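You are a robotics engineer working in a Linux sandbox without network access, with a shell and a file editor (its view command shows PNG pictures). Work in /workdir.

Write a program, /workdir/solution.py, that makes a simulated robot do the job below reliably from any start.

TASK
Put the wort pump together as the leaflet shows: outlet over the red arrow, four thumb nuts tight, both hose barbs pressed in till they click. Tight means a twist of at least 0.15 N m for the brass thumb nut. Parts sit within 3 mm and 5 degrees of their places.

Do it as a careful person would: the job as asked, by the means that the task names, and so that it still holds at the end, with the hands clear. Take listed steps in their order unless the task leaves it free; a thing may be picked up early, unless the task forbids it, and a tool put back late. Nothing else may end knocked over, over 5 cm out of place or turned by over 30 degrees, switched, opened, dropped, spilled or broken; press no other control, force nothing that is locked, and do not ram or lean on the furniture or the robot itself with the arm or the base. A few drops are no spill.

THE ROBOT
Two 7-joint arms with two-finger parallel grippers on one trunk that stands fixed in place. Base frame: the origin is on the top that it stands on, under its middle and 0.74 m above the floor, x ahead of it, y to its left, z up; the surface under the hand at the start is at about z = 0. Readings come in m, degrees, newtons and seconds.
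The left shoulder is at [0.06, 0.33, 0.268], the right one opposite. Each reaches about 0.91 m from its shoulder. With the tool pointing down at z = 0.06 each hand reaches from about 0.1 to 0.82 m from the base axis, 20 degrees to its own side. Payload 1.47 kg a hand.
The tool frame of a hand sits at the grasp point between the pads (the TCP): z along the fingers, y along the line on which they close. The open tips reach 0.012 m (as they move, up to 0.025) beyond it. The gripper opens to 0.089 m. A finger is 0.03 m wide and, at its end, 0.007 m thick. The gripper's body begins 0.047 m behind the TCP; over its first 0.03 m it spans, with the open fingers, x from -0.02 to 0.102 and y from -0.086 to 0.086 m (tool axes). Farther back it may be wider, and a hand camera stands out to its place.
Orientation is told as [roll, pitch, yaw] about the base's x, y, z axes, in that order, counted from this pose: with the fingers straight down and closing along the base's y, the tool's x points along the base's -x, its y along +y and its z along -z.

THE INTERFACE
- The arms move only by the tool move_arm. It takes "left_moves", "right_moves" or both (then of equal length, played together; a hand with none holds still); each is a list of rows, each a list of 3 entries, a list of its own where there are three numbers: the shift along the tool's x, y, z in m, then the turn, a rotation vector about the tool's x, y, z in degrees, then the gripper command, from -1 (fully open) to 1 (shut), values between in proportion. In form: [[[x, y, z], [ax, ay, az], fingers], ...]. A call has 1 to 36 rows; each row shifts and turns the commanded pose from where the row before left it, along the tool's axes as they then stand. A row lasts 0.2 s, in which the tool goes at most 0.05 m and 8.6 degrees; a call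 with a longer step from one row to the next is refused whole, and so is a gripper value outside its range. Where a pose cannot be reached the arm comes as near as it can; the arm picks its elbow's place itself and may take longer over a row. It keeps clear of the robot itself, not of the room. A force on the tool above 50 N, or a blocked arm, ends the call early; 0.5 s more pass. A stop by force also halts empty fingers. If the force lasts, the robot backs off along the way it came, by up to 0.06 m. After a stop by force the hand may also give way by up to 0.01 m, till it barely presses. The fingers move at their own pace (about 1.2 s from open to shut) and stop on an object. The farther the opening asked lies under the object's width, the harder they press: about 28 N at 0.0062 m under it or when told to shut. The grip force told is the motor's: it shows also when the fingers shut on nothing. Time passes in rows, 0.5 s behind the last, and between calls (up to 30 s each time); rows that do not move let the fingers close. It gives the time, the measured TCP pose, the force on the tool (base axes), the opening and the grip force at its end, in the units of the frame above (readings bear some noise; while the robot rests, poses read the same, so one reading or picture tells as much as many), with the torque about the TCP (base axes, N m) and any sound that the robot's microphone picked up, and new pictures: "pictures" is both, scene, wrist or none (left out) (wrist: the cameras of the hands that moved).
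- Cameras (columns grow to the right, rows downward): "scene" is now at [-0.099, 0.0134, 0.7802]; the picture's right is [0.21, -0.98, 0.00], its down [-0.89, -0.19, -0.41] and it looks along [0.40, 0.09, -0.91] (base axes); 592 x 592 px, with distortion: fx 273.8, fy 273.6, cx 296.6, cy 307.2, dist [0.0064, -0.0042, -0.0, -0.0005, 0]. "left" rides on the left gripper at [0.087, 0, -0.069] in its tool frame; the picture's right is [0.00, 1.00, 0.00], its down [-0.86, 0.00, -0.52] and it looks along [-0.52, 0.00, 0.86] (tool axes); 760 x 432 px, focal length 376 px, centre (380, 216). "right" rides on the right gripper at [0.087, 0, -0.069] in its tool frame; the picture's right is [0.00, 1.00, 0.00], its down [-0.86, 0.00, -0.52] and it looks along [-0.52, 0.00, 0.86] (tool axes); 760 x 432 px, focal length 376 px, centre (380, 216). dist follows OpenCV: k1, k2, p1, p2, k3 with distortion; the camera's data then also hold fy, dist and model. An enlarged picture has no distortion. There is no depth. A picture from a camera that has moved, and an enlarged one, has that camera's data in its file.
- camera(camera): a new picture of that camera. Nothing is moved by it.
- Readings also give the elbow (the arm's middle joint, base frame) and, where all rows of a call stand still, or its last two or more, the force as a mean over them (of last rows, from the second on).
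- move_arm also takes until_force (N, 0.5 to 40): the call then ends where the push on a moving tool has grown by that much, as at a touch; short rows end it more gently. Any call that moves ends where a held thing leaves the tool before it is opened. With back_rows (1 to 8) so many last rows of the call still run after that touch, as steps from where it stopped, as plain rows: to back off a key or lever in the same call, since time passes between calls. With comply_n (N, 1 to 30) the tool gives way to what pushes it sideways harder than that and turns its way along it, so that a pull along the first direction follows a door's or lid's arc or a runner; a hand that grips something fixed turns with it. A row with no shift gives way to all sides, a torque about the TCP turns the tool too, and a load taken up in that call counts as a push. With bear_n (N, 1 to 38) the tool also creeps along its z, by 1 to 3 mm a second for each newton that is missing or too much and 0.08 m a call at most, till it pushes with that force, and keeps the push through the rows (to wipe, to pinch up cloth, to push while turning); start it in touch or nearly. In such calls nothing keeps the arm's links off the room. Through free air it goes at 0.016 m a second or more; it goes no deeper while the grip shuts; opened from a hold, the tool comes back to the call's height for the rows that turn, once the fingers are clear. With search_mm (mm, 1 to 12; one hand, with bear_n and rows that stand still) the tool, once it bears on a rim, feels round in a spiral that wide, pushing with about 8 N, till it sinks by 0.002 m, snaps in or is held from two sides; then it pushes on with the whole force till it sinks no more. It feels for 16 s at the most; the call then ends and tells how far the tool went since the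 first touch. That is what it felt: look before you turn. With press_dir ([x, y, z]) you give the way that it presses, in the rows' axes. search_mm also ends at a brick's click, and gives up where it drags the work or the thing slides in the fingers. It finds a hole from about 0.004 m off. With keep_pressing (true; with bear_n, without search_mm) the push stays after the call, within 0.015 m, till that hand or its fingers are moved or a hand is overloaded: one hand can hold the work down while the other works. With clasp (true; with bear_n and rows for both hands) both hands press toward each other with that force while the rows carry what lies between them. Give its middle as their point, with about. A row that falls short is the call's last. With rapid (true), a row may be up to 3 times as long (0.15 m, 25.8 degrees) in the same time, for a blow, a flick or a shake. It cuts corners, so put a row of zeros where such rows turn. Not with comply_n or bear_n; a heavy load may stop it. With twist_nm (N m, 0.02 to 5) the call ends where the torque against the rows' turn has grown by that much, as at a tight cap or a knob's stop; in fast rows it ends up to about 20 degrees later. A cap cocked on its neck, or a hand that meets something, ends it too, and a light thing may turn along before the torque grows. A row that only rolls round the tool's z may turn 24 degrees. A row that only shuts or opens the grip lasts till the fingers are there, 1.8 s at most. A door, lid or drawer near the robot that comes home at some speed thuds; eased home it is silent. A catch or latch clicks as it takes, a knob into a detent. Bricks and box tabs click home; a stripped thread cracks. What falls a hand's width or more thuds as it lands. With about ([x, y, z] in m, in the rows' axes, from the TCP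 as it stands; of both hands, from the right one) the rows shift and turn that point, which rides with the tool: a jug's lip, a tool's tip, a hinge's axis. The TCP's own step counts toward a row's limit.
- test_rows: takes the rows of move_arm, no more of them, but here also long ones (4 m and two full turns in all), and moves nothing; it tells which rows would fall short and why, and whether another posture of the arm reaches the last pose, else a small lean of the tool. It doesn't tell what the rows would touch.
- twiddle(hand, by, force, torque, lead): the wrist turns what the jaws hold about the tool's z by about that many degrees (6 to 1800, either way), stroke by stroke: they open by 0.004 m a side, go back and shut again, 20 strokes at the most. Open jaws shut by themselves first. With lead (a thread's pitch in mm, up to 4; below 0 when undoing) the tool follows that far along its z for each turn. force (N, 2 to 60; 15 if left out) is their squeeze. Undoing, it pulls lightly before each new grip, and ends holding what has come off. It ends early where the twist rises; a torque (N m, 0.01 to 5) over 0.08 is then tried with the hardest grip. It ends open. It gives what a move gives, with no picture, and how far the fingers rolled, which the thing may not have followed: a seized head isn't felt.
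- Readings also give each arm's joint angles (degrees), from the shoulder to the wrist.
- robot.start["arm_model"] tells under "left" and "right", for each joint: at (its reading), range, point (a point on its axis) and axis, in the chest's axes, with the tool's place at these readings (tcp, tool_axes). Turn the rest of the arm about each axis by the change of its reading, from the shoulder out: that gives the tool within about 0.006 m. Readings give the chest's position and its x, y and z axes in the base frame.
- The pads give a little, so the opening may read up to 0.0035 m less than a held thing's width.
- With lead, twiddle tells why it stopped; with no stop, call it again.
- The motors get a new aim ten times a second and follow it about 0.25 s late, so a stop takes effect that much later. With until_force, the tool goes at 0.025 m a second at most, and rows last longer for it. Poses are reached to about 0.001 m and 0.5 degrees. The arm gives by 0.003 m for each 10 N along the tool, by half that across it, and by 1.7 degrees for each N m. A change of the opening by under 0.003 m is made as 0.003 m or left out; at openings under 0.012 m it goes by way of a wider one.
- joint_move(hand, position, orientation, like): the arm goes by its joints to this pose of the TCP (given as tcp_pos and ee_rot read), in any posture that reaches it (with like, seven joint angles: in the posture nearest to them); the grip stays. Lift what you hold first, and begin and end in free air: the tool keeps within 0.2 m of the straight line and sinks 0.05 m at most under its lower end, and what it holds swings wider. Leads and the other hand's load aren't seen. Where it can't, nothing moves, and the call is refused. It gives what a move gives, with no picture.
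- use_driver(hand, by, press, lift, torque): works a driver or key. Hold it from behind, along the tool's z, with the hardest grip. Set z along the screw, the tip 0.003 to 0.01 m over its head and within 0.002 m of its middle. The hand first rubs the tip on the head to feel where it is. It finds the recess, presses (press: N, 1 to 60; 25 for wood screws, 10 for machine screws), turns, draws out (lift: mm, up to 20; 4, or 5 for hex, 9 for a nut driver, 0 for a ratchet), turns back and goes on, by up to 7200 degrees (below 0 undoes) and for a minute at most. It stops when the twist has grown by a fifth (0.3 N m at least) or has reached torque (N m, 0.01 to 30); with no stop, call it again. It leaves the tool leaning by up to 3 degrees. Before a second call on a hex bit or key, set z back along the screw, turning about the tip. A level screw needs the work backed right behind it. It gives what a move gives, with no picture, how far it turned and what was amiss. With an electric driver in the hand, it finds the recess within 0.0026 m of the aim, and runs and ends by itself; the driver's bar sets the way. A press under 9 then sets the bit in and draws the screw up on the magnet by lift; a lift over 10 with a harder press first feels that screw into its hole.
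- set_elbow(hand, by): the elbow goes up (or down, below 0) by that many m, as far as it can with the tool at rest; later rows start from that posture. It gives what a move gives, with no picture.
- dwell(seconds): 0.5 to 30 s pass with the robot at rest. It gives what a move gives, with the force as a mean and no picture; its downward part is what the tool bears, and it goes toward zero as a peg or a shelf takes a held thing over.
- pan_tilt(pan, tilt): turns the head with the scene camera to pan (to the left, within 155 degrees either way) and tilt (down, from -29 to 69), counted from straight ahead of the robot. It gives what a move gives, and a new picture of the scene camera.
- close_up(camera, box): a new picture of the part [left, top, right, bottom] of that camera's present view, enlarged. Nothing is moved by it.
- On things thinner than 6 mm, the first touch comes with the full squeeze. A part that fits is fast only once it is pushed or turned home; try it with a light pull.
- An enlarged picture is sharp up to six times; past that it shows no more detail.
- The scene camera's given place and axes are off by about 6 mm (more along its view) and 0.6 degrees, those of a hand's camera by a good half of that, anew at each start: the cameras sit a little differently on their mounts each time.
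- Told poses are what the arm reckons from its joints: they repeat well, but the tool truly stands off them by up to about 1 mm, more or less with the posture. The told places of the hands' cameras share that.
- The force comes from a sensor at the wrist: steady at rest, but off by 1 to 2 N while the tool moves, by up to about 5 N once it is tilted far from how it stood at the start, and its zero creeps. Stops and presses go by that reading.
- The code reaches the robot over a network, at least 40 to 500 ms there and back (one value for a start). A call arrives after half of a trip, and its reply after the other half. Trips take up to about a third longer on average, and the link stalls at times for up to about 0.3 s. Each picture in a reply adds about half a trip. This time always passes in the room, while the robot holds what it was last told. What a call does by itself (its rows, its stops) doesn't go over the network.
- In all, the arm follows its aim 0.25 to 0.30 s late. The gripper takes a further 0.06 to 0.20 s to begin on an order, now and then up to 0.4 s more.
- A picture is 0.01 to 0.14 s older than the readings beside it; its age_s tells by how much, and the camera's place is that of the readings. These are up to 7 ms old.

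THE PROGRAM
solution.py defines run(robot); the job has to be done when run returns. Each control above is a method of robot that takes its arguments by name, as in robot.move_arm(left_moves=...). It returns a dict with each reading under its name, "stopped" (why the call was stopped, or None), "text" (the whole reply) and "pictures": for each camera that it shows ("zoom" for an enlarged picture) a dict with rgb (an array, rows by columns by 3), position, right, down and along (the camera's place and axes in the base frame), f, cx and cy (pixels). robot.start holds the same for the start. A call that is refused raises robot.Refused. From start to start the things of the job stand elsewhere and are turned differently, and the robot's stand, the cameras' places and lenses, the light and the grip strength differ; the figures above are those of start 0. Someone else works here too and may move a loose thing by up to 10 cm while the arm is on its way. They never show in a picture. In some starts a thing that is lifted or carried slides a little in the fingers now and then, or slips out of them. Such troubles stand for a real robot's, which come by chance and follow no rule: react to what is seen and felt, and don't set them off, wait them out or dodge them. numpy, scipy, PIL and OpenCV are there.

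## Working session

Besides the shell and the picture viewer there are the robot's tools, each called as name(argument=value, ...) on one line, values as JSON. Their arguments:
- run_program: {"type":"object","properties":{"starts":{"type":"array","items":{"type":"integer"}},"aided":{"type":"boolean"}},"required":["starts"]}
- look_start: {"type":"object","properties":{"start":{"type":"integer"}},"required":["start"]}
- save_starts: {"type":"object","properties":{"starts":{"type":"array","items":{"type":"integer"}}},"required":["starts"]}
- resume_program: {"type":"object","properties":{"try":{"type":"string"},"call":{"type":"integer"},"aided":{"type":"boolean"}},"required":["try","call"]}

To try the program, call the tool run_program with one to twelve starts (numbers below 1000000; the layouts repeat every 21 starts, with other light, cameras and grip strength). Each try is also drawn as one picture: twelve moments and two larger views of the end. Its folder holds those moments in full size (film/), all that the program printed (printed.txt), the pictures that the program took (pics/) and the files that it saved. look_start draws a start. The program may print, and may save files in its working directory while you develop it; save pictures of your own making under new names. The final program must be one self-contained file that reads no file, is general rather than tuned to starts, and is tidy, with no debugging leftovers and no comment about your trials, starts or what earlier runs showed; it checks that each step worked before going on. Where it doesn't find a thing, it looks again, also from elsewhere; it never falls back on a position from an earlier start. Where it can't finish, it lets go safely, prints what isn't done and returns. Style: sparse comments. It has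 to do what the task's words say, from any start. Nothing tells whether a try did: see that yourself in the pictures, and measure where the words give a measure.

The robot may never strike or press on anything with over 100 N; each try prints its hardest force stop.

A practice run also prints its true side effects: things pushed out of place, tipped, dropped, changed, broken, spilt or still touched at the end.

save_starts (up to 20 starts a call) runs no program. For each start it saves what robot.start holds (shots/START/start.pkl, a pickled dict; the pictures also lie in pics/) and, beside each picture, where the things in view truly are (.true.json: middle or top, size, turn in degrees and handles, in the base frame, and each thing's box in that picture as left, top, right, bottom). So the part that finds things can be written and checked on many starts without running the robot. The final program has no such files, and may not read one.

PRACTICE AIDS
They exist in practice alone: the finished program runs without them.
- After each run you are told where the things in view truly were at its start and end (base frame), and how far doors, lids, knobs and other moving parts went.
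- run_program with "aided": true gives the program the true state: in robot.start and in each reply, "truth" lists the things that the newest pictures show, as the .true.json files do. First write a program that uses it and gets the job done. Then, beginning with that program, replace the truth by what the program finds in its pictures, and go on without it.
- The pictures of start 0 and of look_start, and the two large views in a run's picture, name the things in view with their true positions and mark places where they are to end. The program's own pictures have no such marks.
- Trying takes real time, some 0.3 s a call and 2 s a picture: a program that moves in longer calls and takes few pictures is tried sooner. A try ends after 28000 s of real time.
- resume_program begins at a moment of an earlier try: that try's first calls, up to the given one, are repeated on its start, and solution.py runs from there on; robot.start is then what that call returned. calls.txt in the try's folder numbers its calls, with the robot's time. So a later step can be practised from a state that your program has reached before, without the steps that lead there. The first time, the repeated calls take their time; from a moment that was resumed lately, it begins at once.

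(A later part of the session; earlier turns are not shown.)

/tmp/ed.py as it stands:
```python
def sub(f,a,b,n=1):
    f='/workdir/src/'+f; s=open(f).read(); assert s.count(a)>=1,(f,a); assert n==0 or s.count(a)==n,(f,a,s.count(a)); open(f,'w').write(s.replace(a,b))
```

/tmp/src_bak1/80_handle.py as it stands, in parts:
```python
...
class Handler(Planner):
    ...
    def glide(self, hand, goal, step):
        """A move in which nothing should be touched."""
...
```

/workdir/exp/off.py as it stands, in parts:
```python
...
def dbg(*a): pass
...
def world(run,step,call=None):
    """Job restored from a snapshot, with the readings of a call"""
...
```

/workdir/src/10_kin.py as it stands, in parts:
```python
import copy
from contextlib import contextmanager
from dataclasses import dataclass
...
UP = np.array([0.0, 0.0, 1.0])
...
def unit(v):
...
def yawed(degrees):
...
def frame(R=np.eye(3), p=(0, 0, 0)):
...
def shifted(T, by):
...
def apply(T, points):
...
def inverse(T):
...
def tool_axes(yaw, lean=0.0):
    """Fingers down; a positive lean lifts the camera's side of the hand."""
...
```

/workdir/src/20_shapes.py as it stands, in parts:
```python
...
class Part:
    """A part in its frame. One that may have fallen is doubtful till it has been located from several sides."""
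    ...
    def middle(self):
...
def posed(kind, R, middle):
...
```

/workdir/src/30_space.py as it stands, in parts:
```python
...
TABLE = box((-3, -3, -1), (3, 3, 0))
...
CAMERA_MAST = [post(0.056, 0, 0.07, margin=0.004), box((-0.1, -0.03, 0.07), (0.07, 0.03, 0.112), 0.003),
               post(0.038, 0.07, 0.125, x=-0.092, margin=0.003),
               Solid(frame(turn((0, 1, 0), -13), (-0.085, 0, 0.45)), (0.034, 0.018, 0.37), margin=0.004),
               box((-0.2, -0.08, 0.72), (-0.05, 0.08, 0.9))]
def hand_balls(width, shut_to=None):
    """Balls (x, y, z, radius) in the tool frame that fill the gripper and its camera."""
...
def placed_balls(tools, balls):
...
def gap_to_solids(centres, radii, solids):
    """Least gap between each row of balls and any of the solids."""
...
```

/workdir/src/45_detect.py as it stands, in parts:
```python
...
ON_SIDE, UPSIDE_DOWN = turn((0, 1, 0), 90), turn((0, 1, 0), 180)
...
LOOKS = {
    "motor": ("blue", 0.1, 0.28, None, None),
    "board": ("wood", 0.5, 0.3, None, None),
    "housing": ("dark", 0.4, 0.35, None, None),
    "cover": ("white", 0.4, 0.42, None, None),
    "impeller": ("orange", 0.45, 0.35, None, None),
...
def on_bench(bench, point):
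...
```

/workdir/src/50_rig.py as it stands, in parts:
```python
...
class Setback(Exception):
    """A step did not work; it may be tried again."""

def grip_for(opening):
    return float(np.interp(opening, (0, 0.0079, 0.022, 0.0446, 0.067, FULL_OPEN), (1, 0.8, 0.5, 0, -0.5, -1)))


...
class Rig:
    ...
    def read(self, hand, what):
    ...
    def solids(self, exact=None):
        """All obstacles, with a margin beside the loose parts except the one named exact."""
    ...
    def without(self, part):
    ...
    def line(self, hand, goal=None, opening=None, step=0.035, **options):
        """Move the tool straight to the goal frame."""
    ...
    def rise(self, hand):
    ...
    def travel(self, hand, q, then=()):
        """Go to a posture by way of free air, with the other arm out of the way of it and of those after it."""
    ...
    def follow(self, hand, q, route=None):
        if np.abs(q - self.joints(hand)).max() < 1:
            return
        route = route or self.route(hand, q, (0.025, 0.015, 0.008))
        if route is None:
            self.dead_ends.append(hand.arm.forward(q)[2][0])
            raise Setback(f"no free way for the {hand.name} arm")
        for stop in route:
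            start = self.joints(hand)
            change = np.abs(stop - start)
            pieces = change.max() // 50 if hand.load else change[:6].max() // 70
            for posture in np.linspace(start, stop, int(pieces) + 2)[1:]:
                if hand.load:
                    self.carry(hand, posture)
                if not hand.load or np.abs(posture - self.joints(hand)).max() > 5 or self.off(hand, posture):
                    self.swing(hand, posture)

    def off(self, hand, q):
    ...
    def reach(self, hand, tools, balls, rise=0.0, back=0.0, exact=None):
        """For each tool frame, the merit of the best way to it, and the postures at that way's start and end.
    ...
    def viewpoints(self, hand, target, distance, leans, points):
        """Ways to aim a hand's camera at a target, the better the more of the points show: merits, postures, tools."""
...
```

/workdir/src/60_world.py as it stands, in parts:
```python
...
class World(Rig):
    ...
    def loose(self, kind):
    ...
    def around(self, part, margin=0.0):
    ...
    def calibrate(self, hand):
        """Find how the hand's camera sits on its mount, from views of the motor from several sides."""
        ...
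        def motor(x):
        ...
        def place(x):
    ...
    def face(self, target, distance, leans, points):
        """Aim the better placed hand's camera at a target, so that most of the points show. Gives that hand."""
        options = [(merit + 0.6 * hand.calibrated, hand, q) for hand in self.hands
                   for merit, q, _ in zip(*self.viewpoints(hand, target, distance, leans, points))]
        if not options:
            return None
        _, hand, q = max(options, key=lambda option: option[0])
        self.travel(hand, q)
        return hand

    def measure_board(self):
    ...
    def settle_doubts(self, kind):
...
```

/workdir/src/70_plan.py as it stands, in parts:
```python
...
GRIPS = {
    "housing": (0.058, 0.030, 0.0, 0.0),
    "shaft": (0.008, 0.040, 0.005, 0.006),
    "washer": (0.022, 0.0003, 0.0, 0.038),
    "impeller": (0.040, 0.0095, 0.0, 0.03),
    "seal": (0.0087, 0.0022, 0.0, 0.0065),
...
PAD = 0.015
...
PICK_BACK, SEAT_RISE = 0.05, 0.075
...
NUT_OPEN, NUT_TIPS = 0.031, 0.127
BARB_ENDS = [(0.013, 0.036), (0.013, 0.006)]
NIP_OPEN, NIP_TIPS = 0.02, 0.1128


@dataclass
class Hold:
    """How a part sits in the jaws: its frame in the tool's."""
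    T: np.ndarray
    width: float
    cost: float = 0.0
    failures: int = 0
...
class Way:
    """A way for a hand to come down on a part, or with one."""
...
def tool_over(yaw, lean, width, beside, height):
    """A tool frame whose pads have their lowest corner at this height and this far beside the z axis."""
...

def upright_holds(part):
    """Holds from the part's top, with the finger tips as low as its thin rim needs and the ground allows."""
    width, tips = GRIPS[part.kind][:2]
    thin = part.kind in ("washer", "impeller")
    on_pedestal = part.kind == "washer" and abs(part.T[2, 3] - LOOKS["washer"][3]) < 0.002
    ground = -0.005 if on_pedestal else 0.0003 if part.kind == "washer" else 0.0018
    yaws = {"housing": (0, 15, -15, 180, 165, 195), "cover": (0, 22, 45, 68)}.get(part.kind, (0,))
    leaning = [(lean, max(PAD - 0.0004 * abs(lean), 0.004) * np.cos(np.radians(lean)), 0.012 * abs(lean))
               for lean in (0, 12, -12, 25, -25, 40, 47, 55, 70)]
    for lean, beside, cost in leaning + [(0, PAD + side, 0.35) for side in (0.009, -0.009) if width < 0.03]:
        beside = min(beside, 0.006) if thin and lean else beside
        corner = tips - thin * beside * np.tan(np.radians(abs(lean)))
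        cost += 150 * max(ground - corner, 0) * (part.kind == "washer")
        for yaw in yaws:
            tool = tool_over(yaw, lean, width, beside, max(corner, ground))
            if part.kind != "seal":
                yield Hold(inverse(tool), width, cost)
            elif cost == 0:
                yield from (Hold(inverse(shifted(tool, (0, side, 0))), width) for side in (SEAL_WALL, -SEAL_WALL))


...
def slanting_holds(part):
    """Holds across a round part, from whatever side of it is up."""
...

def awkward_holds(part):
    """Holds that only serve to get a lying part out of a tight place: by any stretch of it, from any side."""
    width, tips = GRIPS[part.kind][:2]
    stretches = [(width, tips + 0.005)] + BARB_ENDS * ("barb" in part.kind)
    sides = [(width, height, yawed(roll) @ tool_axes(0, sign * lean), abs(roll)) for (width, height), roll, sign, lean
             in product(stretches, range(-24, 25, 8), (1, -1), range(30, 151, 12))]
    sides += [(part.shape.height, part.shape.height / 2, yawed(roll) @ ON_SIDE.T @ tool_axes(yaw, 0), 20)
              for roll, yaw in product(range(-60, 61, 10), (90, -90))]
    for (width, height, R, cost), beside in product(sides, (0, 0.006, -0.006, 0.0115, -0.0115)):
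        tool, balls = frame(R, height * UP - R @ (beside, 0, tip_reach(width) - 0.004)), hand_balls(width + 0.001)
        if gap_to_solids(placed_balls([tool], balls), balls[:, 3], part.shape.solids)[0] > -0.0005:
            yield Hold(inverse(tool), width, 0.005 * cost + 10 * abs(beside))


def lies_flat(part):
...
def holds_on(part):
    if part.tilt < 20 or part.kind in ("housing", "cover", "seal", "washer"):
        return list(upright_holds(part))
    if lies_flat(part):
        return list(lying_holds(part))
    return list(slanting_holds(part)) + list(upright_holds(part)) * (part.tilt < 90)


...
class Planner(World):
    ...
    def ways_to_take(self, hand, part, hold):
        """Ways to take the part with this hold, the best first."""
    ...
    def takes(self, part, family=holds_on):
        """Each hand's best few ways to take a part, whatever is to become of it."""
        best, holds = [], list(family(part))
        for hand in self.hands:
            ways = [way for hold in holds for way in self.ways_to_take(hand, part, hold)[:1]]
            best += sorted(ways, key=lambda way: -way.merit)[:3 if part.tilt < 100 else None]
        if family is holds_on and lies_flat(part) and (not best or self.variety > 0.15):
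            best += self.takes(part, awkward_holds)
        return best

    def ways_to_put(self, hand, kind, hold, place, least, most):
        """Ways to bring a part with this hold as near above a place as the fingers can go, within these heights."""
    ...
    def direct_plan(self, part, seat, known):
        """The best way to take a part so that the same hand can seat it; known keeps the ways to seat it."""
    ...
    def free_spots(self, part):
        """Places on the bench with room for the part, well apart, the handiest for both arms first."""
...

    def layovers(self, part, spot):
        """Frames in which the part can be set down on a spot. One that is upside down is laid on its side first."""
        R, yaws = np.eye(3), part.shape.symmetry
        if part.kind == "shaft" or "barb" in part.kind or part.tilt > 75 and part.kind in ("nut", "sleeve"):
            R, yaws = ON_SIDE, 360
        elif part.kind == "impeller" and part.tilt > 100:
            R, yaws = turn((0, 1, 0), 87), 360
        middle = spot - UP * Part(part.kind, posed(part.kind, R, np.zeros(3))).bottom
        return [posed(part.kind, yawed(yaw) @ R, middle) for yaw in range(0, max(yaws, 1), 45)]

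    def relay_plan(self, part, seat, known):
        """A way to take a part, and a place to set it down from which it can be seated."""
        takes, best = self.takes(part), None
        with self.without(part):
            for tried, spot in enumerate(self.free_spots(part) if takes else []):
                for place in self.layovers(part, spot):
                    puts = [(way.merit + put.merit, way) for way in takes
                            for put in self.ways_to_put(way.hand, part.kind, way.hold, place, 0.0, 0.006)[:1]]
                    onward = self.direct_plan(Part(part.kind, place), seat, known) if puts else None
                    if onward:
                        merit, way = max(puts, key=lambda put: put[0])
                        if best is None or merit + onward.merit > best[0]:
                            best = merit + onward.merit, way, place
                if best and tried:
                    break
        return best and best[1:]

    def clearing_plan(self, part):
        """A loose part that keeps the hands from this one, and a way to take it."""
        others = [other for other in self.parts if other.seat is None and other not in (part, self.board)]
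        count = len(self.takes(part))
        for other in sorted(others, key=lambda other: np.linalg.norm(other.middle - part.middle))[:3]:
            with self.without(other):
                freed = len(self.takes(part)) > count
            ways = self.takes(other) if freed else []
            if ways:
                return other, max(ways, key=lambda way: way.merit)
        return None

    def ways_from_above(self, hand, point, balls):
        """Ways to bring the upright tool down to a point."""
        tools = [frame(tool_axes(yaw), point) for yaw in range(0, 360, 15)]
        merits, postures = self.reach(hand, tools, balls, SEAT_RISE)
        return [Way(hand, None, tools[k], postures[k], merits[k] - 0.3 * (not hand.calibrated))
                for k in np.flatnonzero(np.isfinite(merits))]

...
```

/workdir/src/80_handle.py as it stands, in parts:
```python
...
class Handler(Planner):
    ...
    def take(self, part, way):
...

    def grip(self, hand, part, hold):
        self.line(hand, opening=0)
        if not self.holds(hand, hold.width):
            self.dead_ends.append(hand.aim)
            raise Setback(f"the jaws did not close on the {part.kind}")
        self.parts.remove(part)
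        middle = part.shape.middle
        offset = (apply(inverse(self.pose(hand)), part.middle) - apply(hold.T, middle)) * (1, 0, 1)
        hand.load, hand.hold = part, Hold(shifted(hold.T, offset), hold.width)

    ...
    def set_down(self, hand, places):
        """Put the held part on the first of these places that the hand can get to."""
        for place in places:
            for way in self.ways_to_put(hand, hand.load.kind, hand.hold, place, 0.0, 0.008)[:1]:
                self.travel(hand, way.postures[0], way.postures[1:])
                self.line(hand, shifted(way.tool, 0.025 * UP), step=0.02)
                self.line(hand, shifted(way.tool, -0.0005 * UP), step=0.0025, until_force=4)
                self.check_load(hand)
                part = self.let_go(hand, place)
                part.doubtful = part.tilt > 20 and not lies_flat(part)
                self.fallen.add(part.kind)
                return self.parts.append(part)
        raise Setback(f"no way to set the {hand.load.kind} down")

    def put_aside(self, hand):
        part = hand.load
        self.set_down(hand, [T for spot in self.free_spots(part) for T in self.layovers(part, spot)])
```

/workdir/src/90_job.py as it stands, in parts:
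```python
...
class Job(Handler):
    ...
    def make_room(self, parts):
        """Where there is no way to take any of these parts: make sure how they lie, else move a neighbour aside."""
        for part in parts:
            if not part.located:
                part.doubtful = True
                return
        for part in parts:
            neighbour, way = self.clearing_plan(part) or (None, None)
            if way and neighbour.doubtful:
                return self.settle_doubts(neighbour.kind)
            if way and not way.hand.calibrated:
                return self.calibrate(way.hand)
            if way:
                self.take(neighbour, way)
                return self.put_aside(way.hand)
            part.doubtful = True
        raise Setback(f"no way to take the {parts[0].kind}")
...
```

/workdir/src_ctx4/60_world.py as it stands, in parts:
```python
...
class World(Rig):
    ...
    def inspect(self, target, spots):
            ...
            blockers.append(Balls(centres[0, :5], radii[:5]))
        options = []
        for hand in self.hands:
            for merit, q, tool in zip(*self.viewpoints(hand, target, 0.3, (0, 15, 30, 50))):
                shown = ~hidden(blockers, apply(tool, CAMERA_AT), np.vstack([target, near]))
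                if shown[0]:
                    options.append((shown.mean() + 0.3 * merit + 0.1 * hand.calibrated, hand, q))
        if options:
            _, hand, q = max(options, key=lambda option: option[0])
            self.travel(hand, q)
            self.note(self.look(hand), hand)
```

```bash
cd /workdir; cat > /tmp/e2.py <<'EOF'
exec(open('/tmp/ed.py').read())
sub('50_rig.py','''def grip_for(opening):''','''class NoWay(Setback):
    """No route was found, and the arm has not moved."""


def grip_for(opening):''')
sub('50_rig.py','''raise Setback(f"no free way for the {hand.name} arm")''','''raise NoWay(f"no free way for the {hand.name} arm")''')
sub('60_world.py','''        options = [(merit + 0.6 * hand.calibrated, hand, q) for hand in self.hands
                   for merit, q, _ in zip(*self.viewpoints(hand, target, distance, leans, points))]
        if not options:
            return None
        _, hand, q = max(options, key=lambda option: option[0])
        self.travel(hand, q)
        return hand
''','''        options = []
        for hand in self.hands:
            merits, postures, _ = self.viewpoints(hand, target, distance, leans, points)
            options += [(merits[k] + 0.6 * hand.calibrated, hand, postures[k]) for k in np.argsort(-merits)[:1]]
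        for _, hand, q in sorted(options, key=lambda option: -option[0]):
            with suppress(NoWay):
                self.travel(hand, q)
                return hand
        return None
''')
sub('10_kin.py','from contextlib import contextmanager','from contextlib import contextmanager, suppress')
EOF
python /tmp/e2.py; sed -n 1,30p src/10_kin.py; cat exp/lib.py | head -20
cat > /tmp/t1.py <<'EOF'
exec(open('/workdir/exp/off.py').read())
import time
g,L=world('030_start118',14); g.random=np.random.default_rng(0); g.variety=0
print([(p.kind,p.middle.round(4),round(p.tilt)) for p in g.parts if p.seat is None])
t=[x for x in next(e['truth'] for e in L[::-1] if e['truth']) if 'nut' in x['name']]
print([(x['centre'],x['tilt']) for x in t])
EOF
python /tmp/t1.py; grep -n "=== step 1[34]\|SETBACK\|^located\|^plan" runs/030_start118/out.txt | tail -32 | cut -c1-160
```

```text
import copy
from contextlib import contextmanager, suppress
from dataclasses import dataclass
from itertools import product

import cv2
import numpy as np
from scipy.optimize import least_squares
from scipy.sparse.csgraph import dijkstra
from scipy.spatial.transform import Rotation

HANDS = ("left", "right")
UP = np.array([0.0, 0.0, 1.0])
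FINGERS_DOWN = np.diag([-1.0, 1.0, -1.0])
CAMERA_AT = np.array([0.087, 0.0, -0.069])
CAMERA_LOOK = np.array([-0.5183, 0.0, 0.8552])
FULL_OPEN = 0.089


# ---------------------------------------------------------------- geometry

def unit(v):
    v = np.asarray(v, float)
    return v / np.maximum(np.linalg.norm(v, axis=-1, keepdims=True), 1e-12)


def wrap(degrees, period=360.0):
    return (degrees + period / 2) % period - period / 2


import pickle,time,sys,glob,json,os
sys.path.insert(0,'/workdir')
from mont import mont
from PIL import Image
for _f in sorted(glob.glob('/workdir/src/[1-9]*.py')): exec(compile(open(_f).read(),_f,'exec'))
NAME={'pump motor':'motor','pump housing':'housing','thrust washer':'washer','impeller':'impeller','housing seal':'seal','pump cover':'cover','stud sleeve':'sleeve','brass thumb nut':'nut','blue hose barb':'blue barb','red hose barb':'red barb','ceramic shaft':'shaft'}
def load(run):
    L=pickle.load(open(f'/workdir/runs/{run}/log.pkl','rb'))
    for i,e in enumerate(L['log']):
        for k,p in e.get('pics',{}).items():
            p['file']=None
    files=sorted(f for f in glob.glob(f'/workdir/runs/{run}/pics/*.png') if not os.path.basename(f).startswith('000'))
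    pics=[p for e in L['log'] for p in e.get('pics',{}).values()]
    assert len(pics)==len(files),(len(pics),len(files))
    for p,f in zip(pics,files): p['file']=f
    return L
def pic(e):
    p=dict(list(e['pics'].values())[0]); p['rgb']=np.array(Image.open(p['file']).convert('RGB')); return p
def view_of(e,mount=True):
    h=e['kw'].get('camera'); return View(pic(e),e['mounts'][h] if mount and h in HANDS else np.eye(4))
[('board', array([ 0.144 , -0.1075,  0.014 ]), 0), ('blue barb', array([ 0.2319, -0.2264,  0.011 ]), 90), ('red barb', array([ 0.0314, -0.2131,  0.011 ]), 90), ('nut', array([ 0.3259, -0.2222,  0.008 ]), 0)]
[([0.304, 0.008, 0.128], 0), ([0.37, -0.011, 0.128], 0), ([0.325, -0.223, 0.008], 0), ([0.389, 0.054, 0.128], 0)]
225:plan seal [ 0.156 -0.058  0.039] 0 left lean 0 merit 1.43 False
257:plan sleeve [0.441 0.206 0.009] 0 left lean 0 merit 1.47 False
290:plan sleeve [0.47  0.246 0.009] 0 left lean 0 merit 1.5 False
322:plan sleeve [0.565 0.287 0.009] 0 left lean 0 merit 1.44 False
354:plan sleeve [0.538 0.328 0.009] 0 left lean 0 merit 1.49 False
405:plan cover [0.727 0.181 0.014] 0 left lean 0 merit 1.56 False
440:plan nut [ 0.295 -0.153  0.008] 0 left lean 0 merit 1.64 False
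454:SETBACK the jaws did not close on the nut 
463:located nut 0.32 0.0 [ 0.3248 -0.2208  0.0095] 0 0
478:located nut 0.74 0.7 [ 0.3259 -0.2222  0.0085] 3 -162
479:plan nut [0.218 0.148 0.008] 0 right lean 0 merit 1.66 False
568:plan nut [0.312 0.22  0.008] 0 right lean 0 merit 1.59 False
655:=== step 13 nut real 2036
656:plan nut [0.237 0.268 0.008] 0 right lean 0 merit 1.58 False
737:=== step 14 nut real 2448
738:SETBACK no way to take the nut 
748:located nut 0.74 0.7 [ 0.326  -0.2224  0.0086] 3 -167
749:SETBACK no way to take the nut 
760:located nut 0.73 0.66 [ 0.3261 -0.2223  0.0086] 3 -168
761:SETBACK no way to take the nut 
772:located nut 0.76 0.69 [ 0.3261 -0.2223  0.0084] 3 -163
773:SETBACK no way to take the nut 
783:located nut 0.73 0.64 [ 0.3263 -0.2225  0.0083] 3 147
784:SETBACK no way to take the nut 
795:located nut 0.71 0.64 [ 0.3262 -0.2221  0.0085] 3 -166
796:SETBACK no way to take the nut 
808:located nut 0.73 0.67 [ 0.3258 -0.2221  0.0086] 2 -167
809:SETBACK no way to take the nut 
820:located nut 0.75 0.65 [ 0.326  -0.2221  0.0086] 3 -162
821:SETBACK no way to take the nut 
831:located nut 0.73 0.69 [ 0.326  -0.2221  0.0085] 2 -175
832:SETBACK no way to take the nut 
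```

```bash
cd /workdir; cat > /tmp/t1.py <<'EOF'
exec(open('/workdir/exp/off.py').read())
import time
g,L=world('030_start118',14); g.random=np.random.default_rng(0); g.variety=0
p=g.loose('nut')[0]
print('leaflet',g.leaflet[:3,3].round(3),g.leaflet[:3,:3].round(2).tolist(), apply(inverse(g.leaflet),p.middle).round(4))
w=0.0224
for lean in (0,8,-8,16,-16,25,-25,33,-33,40,47,55,62):
    row=[]
    for beside in (-0.002,0.002,0.006,0.01,0.015,0.02,0.024,0.027):
        h=Hold(inverse(tool_over(0,lean,w,beside,0.005 if lean==0 else 0.002)),w)
        row.append('/'.join(str(len(g.ways_to_take(hand,p,h))) for hand in g.hands))
    print(lean,row)
EOF
python /tmp/t1.py
```

```text
leaflet [ 0.48  -0.051  0.   ] [[0.64, 0.71, 0.3], [-0.64, 0.71, -0.3], [-0.42, 0.0, 0.91]] [ 0.0077 -0.2298  0.0124]
0 ['1/1', '0/0', '0/0', '0/0', '0/0', '0/0', '0/0', '0/0']
8 ['0/0', '0/0', '0/0', '0/0', '0/0', '0/0', '0/0', '1/1']
-8 ['0/0', '0/0', '0/0', '0/0', '0/0', '1/1', '1/1', '3/3']
16 ['0/0', '0/0', '0/0', '0/0', '0/0', '2/1', '3/2', '3/1']
-16 ['0/0', '0/0', '0/0', '0/0', '0/0', '2/1', '4/2', '4/1']
25 ['0/0', '0/0', '0/0', '0/0', '1/0', '3/0', '3/1', '4/2']
-25 ['0/0', '0/0', '0/0', '0/0', '1/0', '3/0', '4/1', '4/2']
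33 ['0/0', '0/0', '0/0', '0/0', '0/0', '0/0', '0/0', '1/1']
-33 ['0/0', '0/0', '0/0', '0/0', '0/0', '0/0', '0/0', '0/1']
40 ['0/0', '0/0', '0/0', '0/0', '0/0', '0/0', '1/1', '1/1']
47 ['0/0', '0/0', '0/0', '0/0', '0/0', '1/0', '1/0', '2/1']
55 ['0/0', '0/0', '0/0', '0/0', '0/1', '0/1', '0/1', '0/1']
62 ['0/0', '0/0', '0/0', '0/0', '0/0', '0/0', '0/0', '0/0']
```

```bash
cd /workdir; cat > /tmp/e3.py <<'EOF'
exec(open('/tmp/ed.py').read())
sub('70_plan.py','''NIP_OPEN, NIP_TIPS = 0.02, 0.1128
''','''NIP_OPEN, NIP_TIPS = 0.02, 0.1128

# lean of the tool, place of the pads' lowest corner beside the part's axis, cost
USUAL_LEANS = [(lean, max(PAD - 0.0004 * abs(lean), 0.004) * np.cos(np.radians(lean)), 0.012 * abs(lean))
               for lean in (0, 12, -12, 25, -25, 40, 47, 55, 70)]
AWKWARD_LEANS = [(lean, beside, 0.3 + 0.005 * abs(lean) + 10 * abs(beside - PAD))
                 for lean, beside in product(range(-32, 57, 8), (0.004, 0.01, 0.016, 0.021, 0.026))
                 if beside * np.tan(np.radians(abs(lean))) < 0.0076]
''')
sub('70_plan.py','def upright_holds(part):','def upright_holds(part, leans=USUAL_LEANS):')
sub('70_plan.py','''    leaning = [(lean, max(PAD - 0.0004 * abs(lean), 0.004) * np.cos(np.radians(lean)), 0.012 * abs(lean))
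               for lean in (0, 12, -12, 25, -25, 40, 47, 55, 70)]
    for lean, beside, cost in leaning + [''','''    for lean, beside, cost in leans + [''')
sub('70_plan.py','''def awkward_holds(part):
    """Holds that only serve to get a lying part out of a tight place: by any stretch of it, from any side."""
    width, tips = GRIPS[part.kind][:2]
    stretches = [(width, tips + 0.005)] + BARB_ENDS * ("barb" in part.kind)
    sides = [(width, height, yawed(roll) @ tool_axes(0, sign * lean), abs(roll)) for (width, height), roll, sign, lean
             in product(stretches, range(-24, 25, 8), (1, -1), range(30, 151, 12))]
''','''def inverted_holds(part):
    """Holds on a nut that stands on its head. Those that lean far can lay it on its side."""
    width, rest = GRIPS[part.kind][0], frame(UPSIDE_DOWN, part.shape.height * UP)
    for lean, beside in ((62, -0.0005), (55, 0.0005), (-25, 0.004), (-33, 0.002), (0, PAD), (0, 0.004), (0, 0.026),
                         (12, 0.022), (-12, 0.022), (25, 0.012)):
        yield Hold(inverse(tool_over(0, lean, width, beside, 0.0015)) @ rest, width)


def sideways_holds(part):
    """Holds on a round part that does not stand, by any stretch of it and from any side."""
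    width, tips = GRIPS[part.kind][:2]
    stretches = [(width, tips + 0.005)] + BARB_ENDS * ("barb" in part.kind)
    leans = [lean for lean in range(-174, 180, 12) if abs(abs(lean) - part.tilt) < 64]
    sides = [(width, height, yawed(roll) @ tool_axes(0, lean), abs(roll))
             for (width, height), roll, lean in product(stretches, range(-24, 25, 8), leans)]
''')
sub('70_plan.py','''    return list(slanting_holds(part)) + list(upright_holds(part)) * (part.tilt < 90)
''','''    if part.kind == "nut" and part.tilt > 165:
        return list(inverted_holds(part))
    return list(slanting_holds(part)) + list(upright_holds(part)) * (part.tilt < 90)


def awkward_holds(part):
    """Holds that only serve to get a part out of a tight place."""
    if part.tilt < 20:
        return upright_holds(part, AWKWARD_LEANS)
    return sideways_holds(part) if LOOKS[part.kind][4] and part.tilt < 150 else []
''')
sub('70_plan.py','''if family is holds_on and lies_flat(part) and (not best or self.variety > 0.15):''','''if family is holds_on and (not best or self.variety > 0.15):''')
sub('70_plan.py','''way.hold, place, 0.0, 0.006)[:1]]''','''way.hold, place, 0.0, 0.007)[:1]]''')
sub('70_plan.py','''    def layovers(self, part, spot):
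        """Frames in which the part can be set down on a spot. One that is upside down is laid on its side first."""
        R, yaws = np.eye(3), part.shape.symmetry
        if part.kind == "shaft"''','''    def layovers(self, part, spot, as_it_lay=False):
        """Frames in which the part can be set down on a spot. One that is upside down is laid on its side first."""
        R, yaws = np.eye(3), part.shape.symmetry
        if as_it_lay:
            R, yaws = part.T[:3, :3], 360
        elif part.kind == "shaft"''')
sub('80_handle.py','''                part.doubtful = part.tilt > 20 and not lies_flat(part)
''','''                part.doubtful = way.drop > 0.003 or part.tilt > 20 and not lies_flat(part)
''')
sub('80_handle.py','''        self.set_down(hand, [T for spot in self.free_spots(part) for T in self.layovers(part, spot)])
''','''        self.set_down(hand, [T for as_it_lay in (False, True) for spot in self.free_spots(part)
                             for T in self.layovers(part, spot, as_it_lay)])
''')
sub('90_job.py','''        """Where there is no way to take any of these parts: make sure how they lie, else move a neighbour aside."""''','''        """Where none of these parts can be fetched: make sure how they lie, else move one, or its neighbour."""''')
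sub('90_job.py','''            neighbour, way = self.clearing_plan(part) or (None, None)
            if way and neighbour.doubtful:
                return self.settle_doubts(neighbour.kind)
            if way and not way.hand.calibrated:
                return self.calibrate(way.hand)
            if way:
                self.take(neighbour, way)
''','''            moved, way = self.clearing_plan(part) or (None, None)
            if way and moved.doubtful:
                return self.settle_doubts(moved.kind)
            if way and not way.hand.calibrated:
                return self.calibrate(way.hand)
            if way:
                self.take(moved, way)
''')
sub('70_plan.py','''        """A loose part that keeps the hands from this one, and a way to take it."""
        others = [other for other in self.parts if other.seat is None and other not in (part, self.board)]
        count = len(self.takes(part))
        for other in sorted(others, key=lambda other: np.linalg.norm(other.middle - part.middle))[:3]:
            with self.without(other):
                freed = len(self.takes(part)) > count
            ways = self.takes(other) if freed else []
            if ways:
                return other, max(ways, key=lambda way: way.merit)
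        return None
''','''        """What to move so that the hands have more room at this part, be it the part itself, and a way to take that."""
        others = [other for other in self.parts if other.seat is None and other not in (part, self.board)]
        moved, ways = part, self.takes(part)
        for other in [] if ways else sorted(others, key=lambda other: np.linalg.norm(other.middle - part.middle))[:3]:
            with self.without(other):
                freed = not ways and self.takes(part)
            if freed:
                moved, ways = other, self.takes(other)
        return moved, max(ways, key=lambda way: way.merit, default=None)
''')
sub('90_job.py','self.clearing_plan(part) or (None, None)','self.clearing_plan(part)')
EOF
python /tmp/e3.py; cat > /tmp/t2.py <<'EOF'
exec(open('/workdir/exp/off.py').read())
import time
def show(run,step,kind,T=None):
    g,L=world(run,step); g.random=np.random.default_rng(0); g.variety=0
    s=g.steps[step]
    if T is not None:
        g.parts=[p for p in g.parts if p.seat is not None or p.kind!=kind]+[Part(kind,T,1)]
    for p in g.loose(kind):
        t=time.time(); d=g.direct_plan(p,s.rest,{}); tk=g.takes(p); r=None if d else g.relay_plan(p,s.rest,{})
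        print(run,kind,p.middle.round(3),round(p.tilt),'direct',d and (d.hand.name,round(d.hold.lean)),'takes',[(w.hand.name[0],round(w.hold.lean),round(w.merit,2)) for w in tk],'relay',r and (r[0].hand.name,round(r[0].hold.lean),r[1][:3,3].round(3),round(Part(kind,r[1]).tilt)),round(time.time()-t),'s')
        if r:
            with g.without(p): print('   drop',g.ways_to_put(r[0].hand,kind,r[0].hold,r[1],0,0.008)[0].drop)
show('030_start118',14,'nut')
for xy in ((0.37,-0.52),(0.562,-0.544)): show('030_start120',13,'nut',frame(UPSIDE_DOWN,(*xy,0.016)))
show('030_start106',14,'nut',frame(UPSIDE_DOWN,(0.2925,-0.3356,0.016)))
show('030_start114',13,'nut',posed('nut',yawed(131)@ON_SIDE,np.array([-0.0096,-0.0647,0.0112])))
EOF
python /tmp/t2.py
```

```text
030_start118 nut [ 0.326 -0.222  0.008] 0 direct None takes [('l', 16, np.float64(0.29)), ('l', 8, np.float64(0.27)), ('l', 8, np.float64(0.27)), ('r', 8, np.float64(0.06)), ('r', 8, np.float64(0.05)), ('r', 16, np.float64(0.02))] relay ('left', 16, array([0.367, 0.175, 0.   ]), 0) 5 sTraceback (most recent call last):
  File "/tmp/t2.py", line 13, in <module>
    show('030_start118',14,'nut')
    ~~~~^^^^^^^^^^^^^^^^^^^^^^^^^
  File "/tmp/t2.py", line 12, in show
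    with g.without(p): print('   drop',g.ways_to_put(r[0].hand,kind,r[0].hold,r[1],0,0.008)[0].drop)
                                       ~~~~~~~~~~~~~^^^^^^^^^^^^^^^^^^^^^^^^^^^^^^^^^^^^^^^
  File "/workdir/src/70_plan.py", line 206, in ways_to_put
    drops += rise
numpy._core._exceptions._UFuncOutputCastingError: Cannot cast ufunc 'add' output from dtype('float64') to dtype('int64') with casting rule 'same_kind'
```

```bash
cd /workdir; sed -i 's/r\[1\],0,0.008/r[1],0.0,0.008/; s/round(w.merit,2)/float(round(w.merit,2))/' /tmp/t2.py; python /tmp/t2.py
```

```text
030_start118 nut [ 0.326 -0.222  0.008] 0 direct None takes [('l', 16, 0.29), ('l', 8, 0.27), ('l', 8, 0.27), ('r', 8, 0.06), ('r', 8, 0.05), ('r', 16, 0.02)] relay ('left', 16, array([0.367, 0.175, 0.   ]), 0) 5 s
   drop 0.0
030_start120 nut [ 0.37  -0.52   0.008] 180 direct None takes [('r', 147, 0.7), ('r', 155, 0.69), ('r', 155, 0.67), ('r', 168, 0.67), ('r', 168, 0.66), ('r', 180, 0.64), ('r', 180, 0.64), ('r', 180, 0.64), ('r', 125, 0.6), ('r', 118, 0.54)] relay ('right', 125, array([ 0.46 , -0.003,  0.011]), 90) 9 s
   drop 0.00523637916797118
030_start120 nut [ 0.562 -0.544  0.008] 180 direct None takes [('r', 147, 0.7), ('r', 155, 0.69), ('r', 155, 0.69), ('r', 168, 0.67), ('r', 125, 0.67), ('r', 168, 0.67), ('r', 180, 0.65), ('r', 180, 0.65), ('r', 180, 0.65), ('r', 118, 0.61)] relay ('right', 125, array([ 0.46 , -0.003,  0.011]), 90) 9 s
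   drop 0.00523637916797118
030_start106 nut [ 0.292 -0.336  0.008] 180 direct None takes [('l', 155, 0.67), ('l', 147, 0.67), ('l', 168, 0.65), ('l', 168, 0.65), ('l', 155, 0.65), ('l', 180, 0.62), ('l', 180, 0.59), ('l', 125, 0.58), ('l', 118, 0.57), ('l', 180, 0.53), ('r', 155, 0.58), ('r', 147, 0.58), ('r', 168, 0.55), ('r', 155, 0.52), ('r', 168, 0.48), ('r', 125, 0.45), ('r', 180, 0.45), ('r', 180, 0.38), ('r', 180, 0.37), ('r', 118, 0.13)] relay ('left', 125, array([0.433, 0.135, 0.011]), 90) 9 s
   drop 0.00523637916797118
030_start114 nut [-0.01  -0.065  0.011] 90 direct None takes [] relay None 32 s
```

```bash
cd /workdir; sed -n 30,75p src/10_kin.py; cat > /tmp/e4.py <<'EOF'
exec(open('/tmp/ed.py').read())
sub('70_plan.py','''    def ways_from_above(self, hand, point, balls):''','''    def nudging_plan(self, part):
        """A way to set the shut fingers down beside a part, and a push from there towards more room."""
        balls, options = hand_balls(0), []
        corners = np.vstack([solid.corners() for solid in part.solids()]) - part.middle
        for towards in range(0, 360, 20):
            push = yawed(towards) @ (NUDGE, 0, 0)
            path = part.middle + np.linspace(0, 1, 6)[:, None] * push
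            room = gap_to_solids(path[:, None], np.zeros(1), self.around(part) + self.room + CAMERA_MAST)
            if room.min() < min(room[0], part.shape.radius) - 0.002 or not on_bench(self.bench, path[-1] + 2 * push):
                continue
            start = part.middle * (1, 1, 0) + unit(push) * ((corners @ unit(push)).min() - 0.016)
            tools = np.array([shifted(tool_over(towards + side, lean, 0, beside, part.bottom + 0.003), start)
                              for side in (90, -90) for lean, beside in NUDGING_LEANS])
            for hand in self.hands:
                merits, postures = self.reach(hand, tools, balls, PICK_BACK, exact=part)
                with self.without(part):
                    for share in (0.5, 1) if np.isfinite(merits).any() else ():
                        merits += self.reach(hand, frame(p=share * push) @ tools, balls, PICK_BACK)[0] / 2
                options += [(Way(hand, None, tools[k], postures[k], merits[k] + 20 * min(room[-1], 0.05)), push)
                            for k in np.flatnonzero(np.isfinite(merits))]
        return max(options, key=lambda option: option[0].merit, default=(None, None))

    def ways_from_above(self, hand, point, balls):''')
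sub('70_plan.py','''                 if beside * np.tan(np.radians(abs(lean))) < 0.0076]
''','''                 if beside * np.tan(np.radians(abs(lean))) < 0.0076]
NUDGING_LEANS = [(0, PAD), (20, 0.001), (-20, 0.001), (20, 0.006), (40, -0.001), (55, -0.002)]
NUDGE = 0.045
''')
sub('80_handle.py','''    def grip(self, hand, part, hold):''','''    def nudge(self, part, way, push):
        """Push a part out of a corner with the shut fingers."""
        hand = way.hand
        self.line(hand, opening=0)
        self.travel(hand, way.postures[0], way.postures[1:])
        part.doubtful = True
        self.fallen.add(part.kind)
        try:
            self.glide(hand, way.tool, 0.005, touch=0.004)
            self.line(hand, shifted(way.tool, push), step=0.004, until_force=5)
            part.T = shifted(part.T, 0.8 * (hand.aim - way.tool)[:3, 3])
        finally:
            self.rise(hand)
            self.line(hand, opening=NUT_OPEN)

    def grip(self, hand, part, hold):''')
sub('90_job.py','''make sure how they lie, else move one, or its neighbour."""''','''make sure how they lie, else move one or its neighbour."""''')
sub('90_job.py','''            moved, way = self.clearing_plan(part)
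            if way and moved.doubtful:
                return self.settle_doubts(moved.kind)
            if way and not way.hand.calibrated:
                return self.calibrate(way.hand)
            if way:
                self.take(moved, way)
                return self.put_aside(way.hand)
            part.doubtful = True
''','''            moved, way, push = *self.clearing_plan(part), None
            if not way and part.bottom < 0.05:
                moved, way, push = part, *self.nudging_plan(part)
            if not way:
                part.doubtful = True
                continue
            dbg("room", moved.kind, way.hand.name, push)
            if moved.doubtful:
                self.settle_doubts(moved.kind)
            elif not way.hand.calibrated:
                self.calibrate(way.hand)
            elif push is not None:
                self.nudge(part, way, push)
            else:
                self.take(moved, way)
                self.put_aside(way.hand)
            return
''')
EOF
python /tmp/e4.py; cat > /tmp/t3.py <<'EOF'
exec(open('/workdir/exp/off.py').read())
import time
def show(run,step,kind,T):
    g,L=world(run,step); g.random=np.random.default_rng(0); g.variety=0
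    g.parts=[p for p in g.parts if p.seat is not None or p.kind!=kind]+[Part(kind,T(g),1)]
    p=g.parts[-1]; t=time.time()
    w,push=g.nudging_plan(p)
    print(p.middle.round(3),w and (w.hand.name,w.tool[:3,3].round(3),w.tool[:3,2].round(2),round(w.merit,2),push.round(3)),round(time.time()-t))
    if w:
        p.T=shifted(p.T,0.8*push); print('  then takes',len(g.takes(p)))
show('030_start114',13,'nut',lambda g:posed('nut',yawed(131)@ON_SIDE,np.array([-0.0096,-0.0647,0.0112])))
show('030_start114',13,'nut',lambda g:g.board.T@posed('nut',yawed(45)@ON_SIDE,np.array([0.114,0,0.0112])))
show('030_start114',13,'nut',lambda g:g.motor.T@posed('nut',yawed(45)@ON_SIDE,np.array([0.0,0.05,0.0192])))
show('030_start114',13,'nut',lambda g:g.bench@posed('nut',yawed(45)@ON_SIDE,np.array([-0.014,0.4,0.0112])))
EOF
python /tmp/t3.py
```

```text
def turn(axis, degrees):
    return Rotation.from_rotvec(np.radians(degrees) * unit(axis)).as_matrix()


def yawed(degrees):
    c, s = np.cos(np.radians(degrees)), np.sin(np.radians(degrees))
    return np.array([[c, -s, 0], [s, c, 0], [0, 0, 1.0]])


def heading(v):
    return float(np.degrees(np.arctan2(v[1], v[0])))


def frame(R=np.eye(3), p=(0, 0, 0)):
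    T = np.eye(4)
    T[:3, :3], T[:3, 3] = R, p
    return T


def shifted(T, by):
    return frame(T[:3, :3], T[:3, 3] + by)


def apply(T, points):
    return np.asarray(points, float) @ T[:3, :3].T + T[:3, 3]


def inverse(T):
    return frame(T[:3, :3].T, -T[:3, :3].T @ T[:3, 3])


def angle_between(A, B):
    return float(np.degrees(np.arccos(np.clip((np.trace(A[:3, :3].T @ B[:3, :3]) - 1) / 2, -1, 1))))


def tool_axes(yaw, lean=0.0):
    """Fingers down; a positive lean lifts the camera's side of the hand."""
    return yawed(yaw) @ FINGERS_DOWN @ turn((0, 1, 0), lean)


def tip_reach(width):
    """How far the finger tips stand out beyond the TCP at this opening."""
    return float(np.sqrt(0.055 ** 2 - (width / 2 - 0.0085) ** 2) - 0.0295)


[-0.01  -0.065  0.011] None 0
[ 0.406 -0.274  0.011] None 0
[ 0.304 -0.015  0.019] None 0
[0.775 0.285 0.011] None 0
```

```bash
cd /workdir; cat > /tmp/t4.py <<'EOF'
exec(open('/workdir/exp/off.py').read())
g,L=world('030_start114',13); g.random=np.random.default_rng(0); g.variety=0
for T in (posed('nut',yawed(131)@ON_SIDE,np.array([-0.0096,-0.0647,0.0112])), g.board.T@posed('nut',yawed(45)@ON_SIDE,np.array([0.114,0,0.0112]))):
  part=Part('nut',T,1); g.parts=[p for p in g.parts if p.seat is not None or p.kind!='nut']+[part]
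  balls=hand_balls(0)
  corners = np.vstack([solid.corners() for solid in part.solids()]) - part.middle
  for towards in range(0,360,20):
    push = yawed(towards) @ (NUDGE, 0, 0)
    path = part.middle + np.linspace(0, 1, 6)[:, None] * push
    room = gap_to_solids(path[:, None], np.zeros(1), g.around(part) + g.room + CAMERA_MAST)
    if room.min() < min(room[0], part.shape.radius) - 0.002: continue
    start = part.middle * (1, 1, 0) + unit(push) * ((corners @ unit(push)).min() - 0.016)
    tools = np.array([shifted(tool_over(towards + side, lean, 0, beside, part.bottom + 0.003), start) for side in (90, -90) for lean, beside in NUDGING_LEANS])
    print(towards,(room*1000).round()[[0,1,-1]],(1000*gap_to_solids(placed_balls(tools,balls),balls[:,3],g.solids(part)+[TABLE])).round())
EOF
python /tmp/t4.py
```

```text
0 [ 5.  5. 14.] [-25. -47.  -9. -52. -54. -40. -30. -42. -47. -42.  -6.  -2.]
160 [ 5.  4. 12.] [-29. -16. -29. -17.  -5.  -2. -14. -33.  -8. -33. -51. -48.]
180 [ 5.  7. 25.] [-29. -35. -46. -35. -16. -11. -25. -46. -19. -49. -54. -45.]
200 [ 5. 10. 35.] [-39. -46. -53. -49. -25. -20. -32. -53. -26. -58. -56. -45.]
220 [ 5. 12. 43.] [-39. -49. -54. -47. -31. -29. -38. -54. -34. -58. -56. -56.]
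240 [ 5. 14. 49.] [-48. -42. -55. -39. -36. -34. -48. -55. -42. -58. -56. -67.]
260 [ 5. 14. 50.] [-48. -49. -51. -49. -49. -40. -48. -51. -49. -51. -56. -67.]
280 [ 5. 14. 49.] [-48. -49. -49. -49. -56. -44. -48. -49. -49. -49. -50. -40.]
300 [ 5. 13. 44.] [-48. -53. -38. -55. -56. -51. -48. -38. -53. -36. -31. -29.]
320 [ 5. 11. 37.] [-36. -53. -27. -57. -56. -57. -36. -41. -53. -44. -26. -22.]
340 [ 5.  8. 27.] [-32. -54. -20. -58. -56. -45. -39. -46. -54. -49. -17. -12.]
0 [14. 14. 16.] [ -6. -15.  -1. -10.  -9.  -5.  -6.  -1. -15.  -5.  -8. -13.]
20 [14. 17. 31.] [-15. -19.  -7. -16. -14. -11. -15.  -7. -19. -10. -10. -13.]
40 [14. 20. 44.] [-17. -19. -14. -19. -18. -17. -17. -14. -19. -16. -16. -17.]
60 [14. 22. 54.] [-17. -19. -16. -19. -19. -18. -17. -16. -19. -18. -17. -19.]
80 [14. 23. 59.] [-17. -19. -19. -19. -19. -19. -17. -19. -19. -19. -19. -19.]
100 [14. 23. 58.] [-17. -19. -19. -19. -19. -19. -17. -19. -19. -19. -19. -19.]
120 [14. 22. 52.] [-17. -16. -19. -16. -17. -19. -17. -19. -16. -19. -19. -18.]
140 [14. 20. 42.] [-17. -10. -19. -14. -12. -14. -17. -19. -10. -18. -15. -13.]
160 [14. 17. 28.] [-12.  -7. -16.  -7. -10. -13. -12. -16.  -7. -16. -14. -10.]
180 [14. 14. 12.] [ -4.   1. -13.  -4.  -6. -12.  -4. -13.   1.  -8.  -9.  -5.]
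```

```bash
cd /workdir; cat > /tmp/e5.py <<'EOF'
exec(open('/tmp/ed.py').read())
sub('70_plan.py','''NUDGING_LEANS = [(0, PAD), (20, 0.001), (-20, 0.001), (20, 0.006), (40, -0.001), (55, -0.002)]
NUDGE = 0.045
''','''NUDGING_LEANS = [(0, PAD), (0, 0.002), (20, 0.003), (20, -0.002), (-20, -0.002), (40, -0.001), (40, -0.005), (55, -0.006)]
NUDGE = 0.045
''')
sub('70_plan.py','for towards in range(0, 360, 20):\n            push','for towards in range(0, 360, 10):\n            push')
sub('70_plan.py',".min() - 0.016)",".min() - 0.018)")
EOF
python /tmp/e5.py;  python /tmp/t3.py
```

```text
[-0.01  -0.065  0.011] None 0
[ 0.406 -0.274  0.011] ('left', array([ 0.437, -0.266,  0.028]), array([ 0.,  0., -1.]), np.float64(1.74), array([-0.044,  0.008,  0.   ])) 1
  then takes 6
[ 0.304 -0.015  0.019] None 1
[0.775 0.285 0.011] None 0
```

```bash
cd /workdir; cat > /tmp/t4.py <<'EOF'
exec(open('/workdir/exp/off.py').read())
g,L=world('030_start114',13); g.random=np.random.default_rng(0); g.variety=0
print([h.arm.base for h in g.hands], [(p.kind,p.middle.round(3)) for p in g.parts if p.seat is None])
for T in (posed('nut',yawed(131)@ON_SIDE,np.array([-0.0096,-0.0647,0.0112])), g.motor.T@posed('nut',yawed(45)@ON_SIDE,np.array([0.0,0.05,0.0192])),g.bench@posed('nut',yawed(45)@ON_SIDE,np.array([-0.014,0.4,0.0112]))):
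  part=Part('nut',T,1); g.parts=[p for p in g.parts if p.seat is not None or p.kind!='nut']+[part]
  balls=hand_balls(0); print('takes',len(g.takes(part)))
  corners = np.vstack([solid.corners() for solid in part.solids()]) - part.middle
  for towards in range(0,360,10):
    push = yawed(towards) @ (NUDGE, 0, 0)
    path = part.middle + np.linspace(0, 1, 6)[:, None] * push
    room = gap_to_solids(path[:, None], np.zeros(1), g.around(part) + g.room + CAMERA_MAST)
    if room.min() < min(room[0], part.shape.radius) - 0.002: continue
    start = part.middle * (1, 1, 0) + unit(push) * ((corners @ unit(push)).min() - 0.018)
    tools = np.array([shifted(tool_over(towards + side, lean, 0, beside, part.bottom + 0.003), start) for side in (90, -90) for lean, beside in NUDGING_LEANS])
    gap=(1000*gap_to_solids(placed_balls(tools,balls),balls[:,3],g.solids(part)+[TABLE])).round()
    if gap.max()>-8: print(towards,(room*1000).round()[[0,1,-1]],gap,[np.isfinite(g.reach(h,tools,balls,0.05,exact=part)[0]).sum() for h in g.hands],[np.isfinite(g.reach(h,tools,balls,0.0,0.05,exact=part)[0]).sum() for h in g.hands])
EOF
python /tmp/t4.py
```

```text
[array([0.0599, 0.3299, 0.    ]), array([ 0.0599, -0.3301,  0.    ])] [('board', array([ 0.402, -0.388,  0.014])), ('nut', array([ 0.275, -0.514,  0.008])), ('red barb', array([ 0.412, -0.541,  0.011])), ('blue barb', array([ 0.509, -0.418,  0.011])), ('nut', array([ 0.207, -0.232,  0.008]))]
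takes 0
0 [ 5.  5. 14.] [-25. -14. -49. -44. -10. -54. -58. -43. -29. -28. -40. -40. -44.  -5.
  -8.  -4.] [np.int64(0), np.int64(0)] [np.int64(0), np.int64(0)]
160 [ 5.  4. 12.] [-29. -29. -15. -13. -33.  -4.  -7.  -4. -14.  -9. -33. -33.  -9. -50.
 -47. -52.] [np.int64(0), np.int64(0)] [np.int64(0), np.int64(0)]
takes 0
140 [11. 11. 11.] [-30. -24. -37. -33. -16. -41. -39. -37. -30. -33. -12. -16. -33.  -6.
 -10.  -6.] [np.int64(0), np.int64(0)] [np.int64(0), np.int64(0)]
150 [11. 11. 11.] [-29. -19. -37. -32. -12. -38. -39. -36. -29. -33.  -6. -11. -32.  -1.
  -4.  -0.] [np.int64(0), np.int64(0)] [np.int64(0), np.int64(0)]
160 [11. 11. 11.] [-28. -16. -35. -32. -12. -39. -37. -36. -28. -33.  -6. -11. -32.   1.
   1.   5.] [np.int64(0), np.int64(0)] [np.int64(3), np.int64(3)]
170 [11. 11. 11.] [-27. -16. -33. -32. -12. -37. -37. -41. -27. -33.  -6. -11. -32.   2.
   1.   5.] [np.int64(0), np.int64(0)] [np.int64(3), np.int64(3)]
310 [11. 10. 11.] [-27. -33.  -6. -11. -32.   5.   5.   5. -27. -15. -32. -32. -11. -37.
 -37. -37.] [np.int64(0), np.int64(0)] [np.int64(3), np.int64(3)]
320 [11. 11. 11.] [-28. -33.  -6. -11. -32.   5.   4.   5. -28. -15. -34. -32. -11. -37.
 -37. -41.] [np.int64(0), np.int64(0)] [np.int64(3), np.int64(3)]
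330 [11. 11. 11.] [-29. -33.  -6. -11. -32.   1.  -1.   2. -28. -16. -36. -32. -11. -37.
 -37. -36.] [np.int64(0), np.int64(0)] [np.int64(2), np.int64(1)]
340 [11. 11. 11.] [-29. -33. -10. -13. -32.  -4.  -7.  -4. -29. -17. -37. -32. -13. -41.
 -41. -36.] [np.int64(0), np.int64(0)] [np.int64(0), np.int64(0)]
takes 0
```

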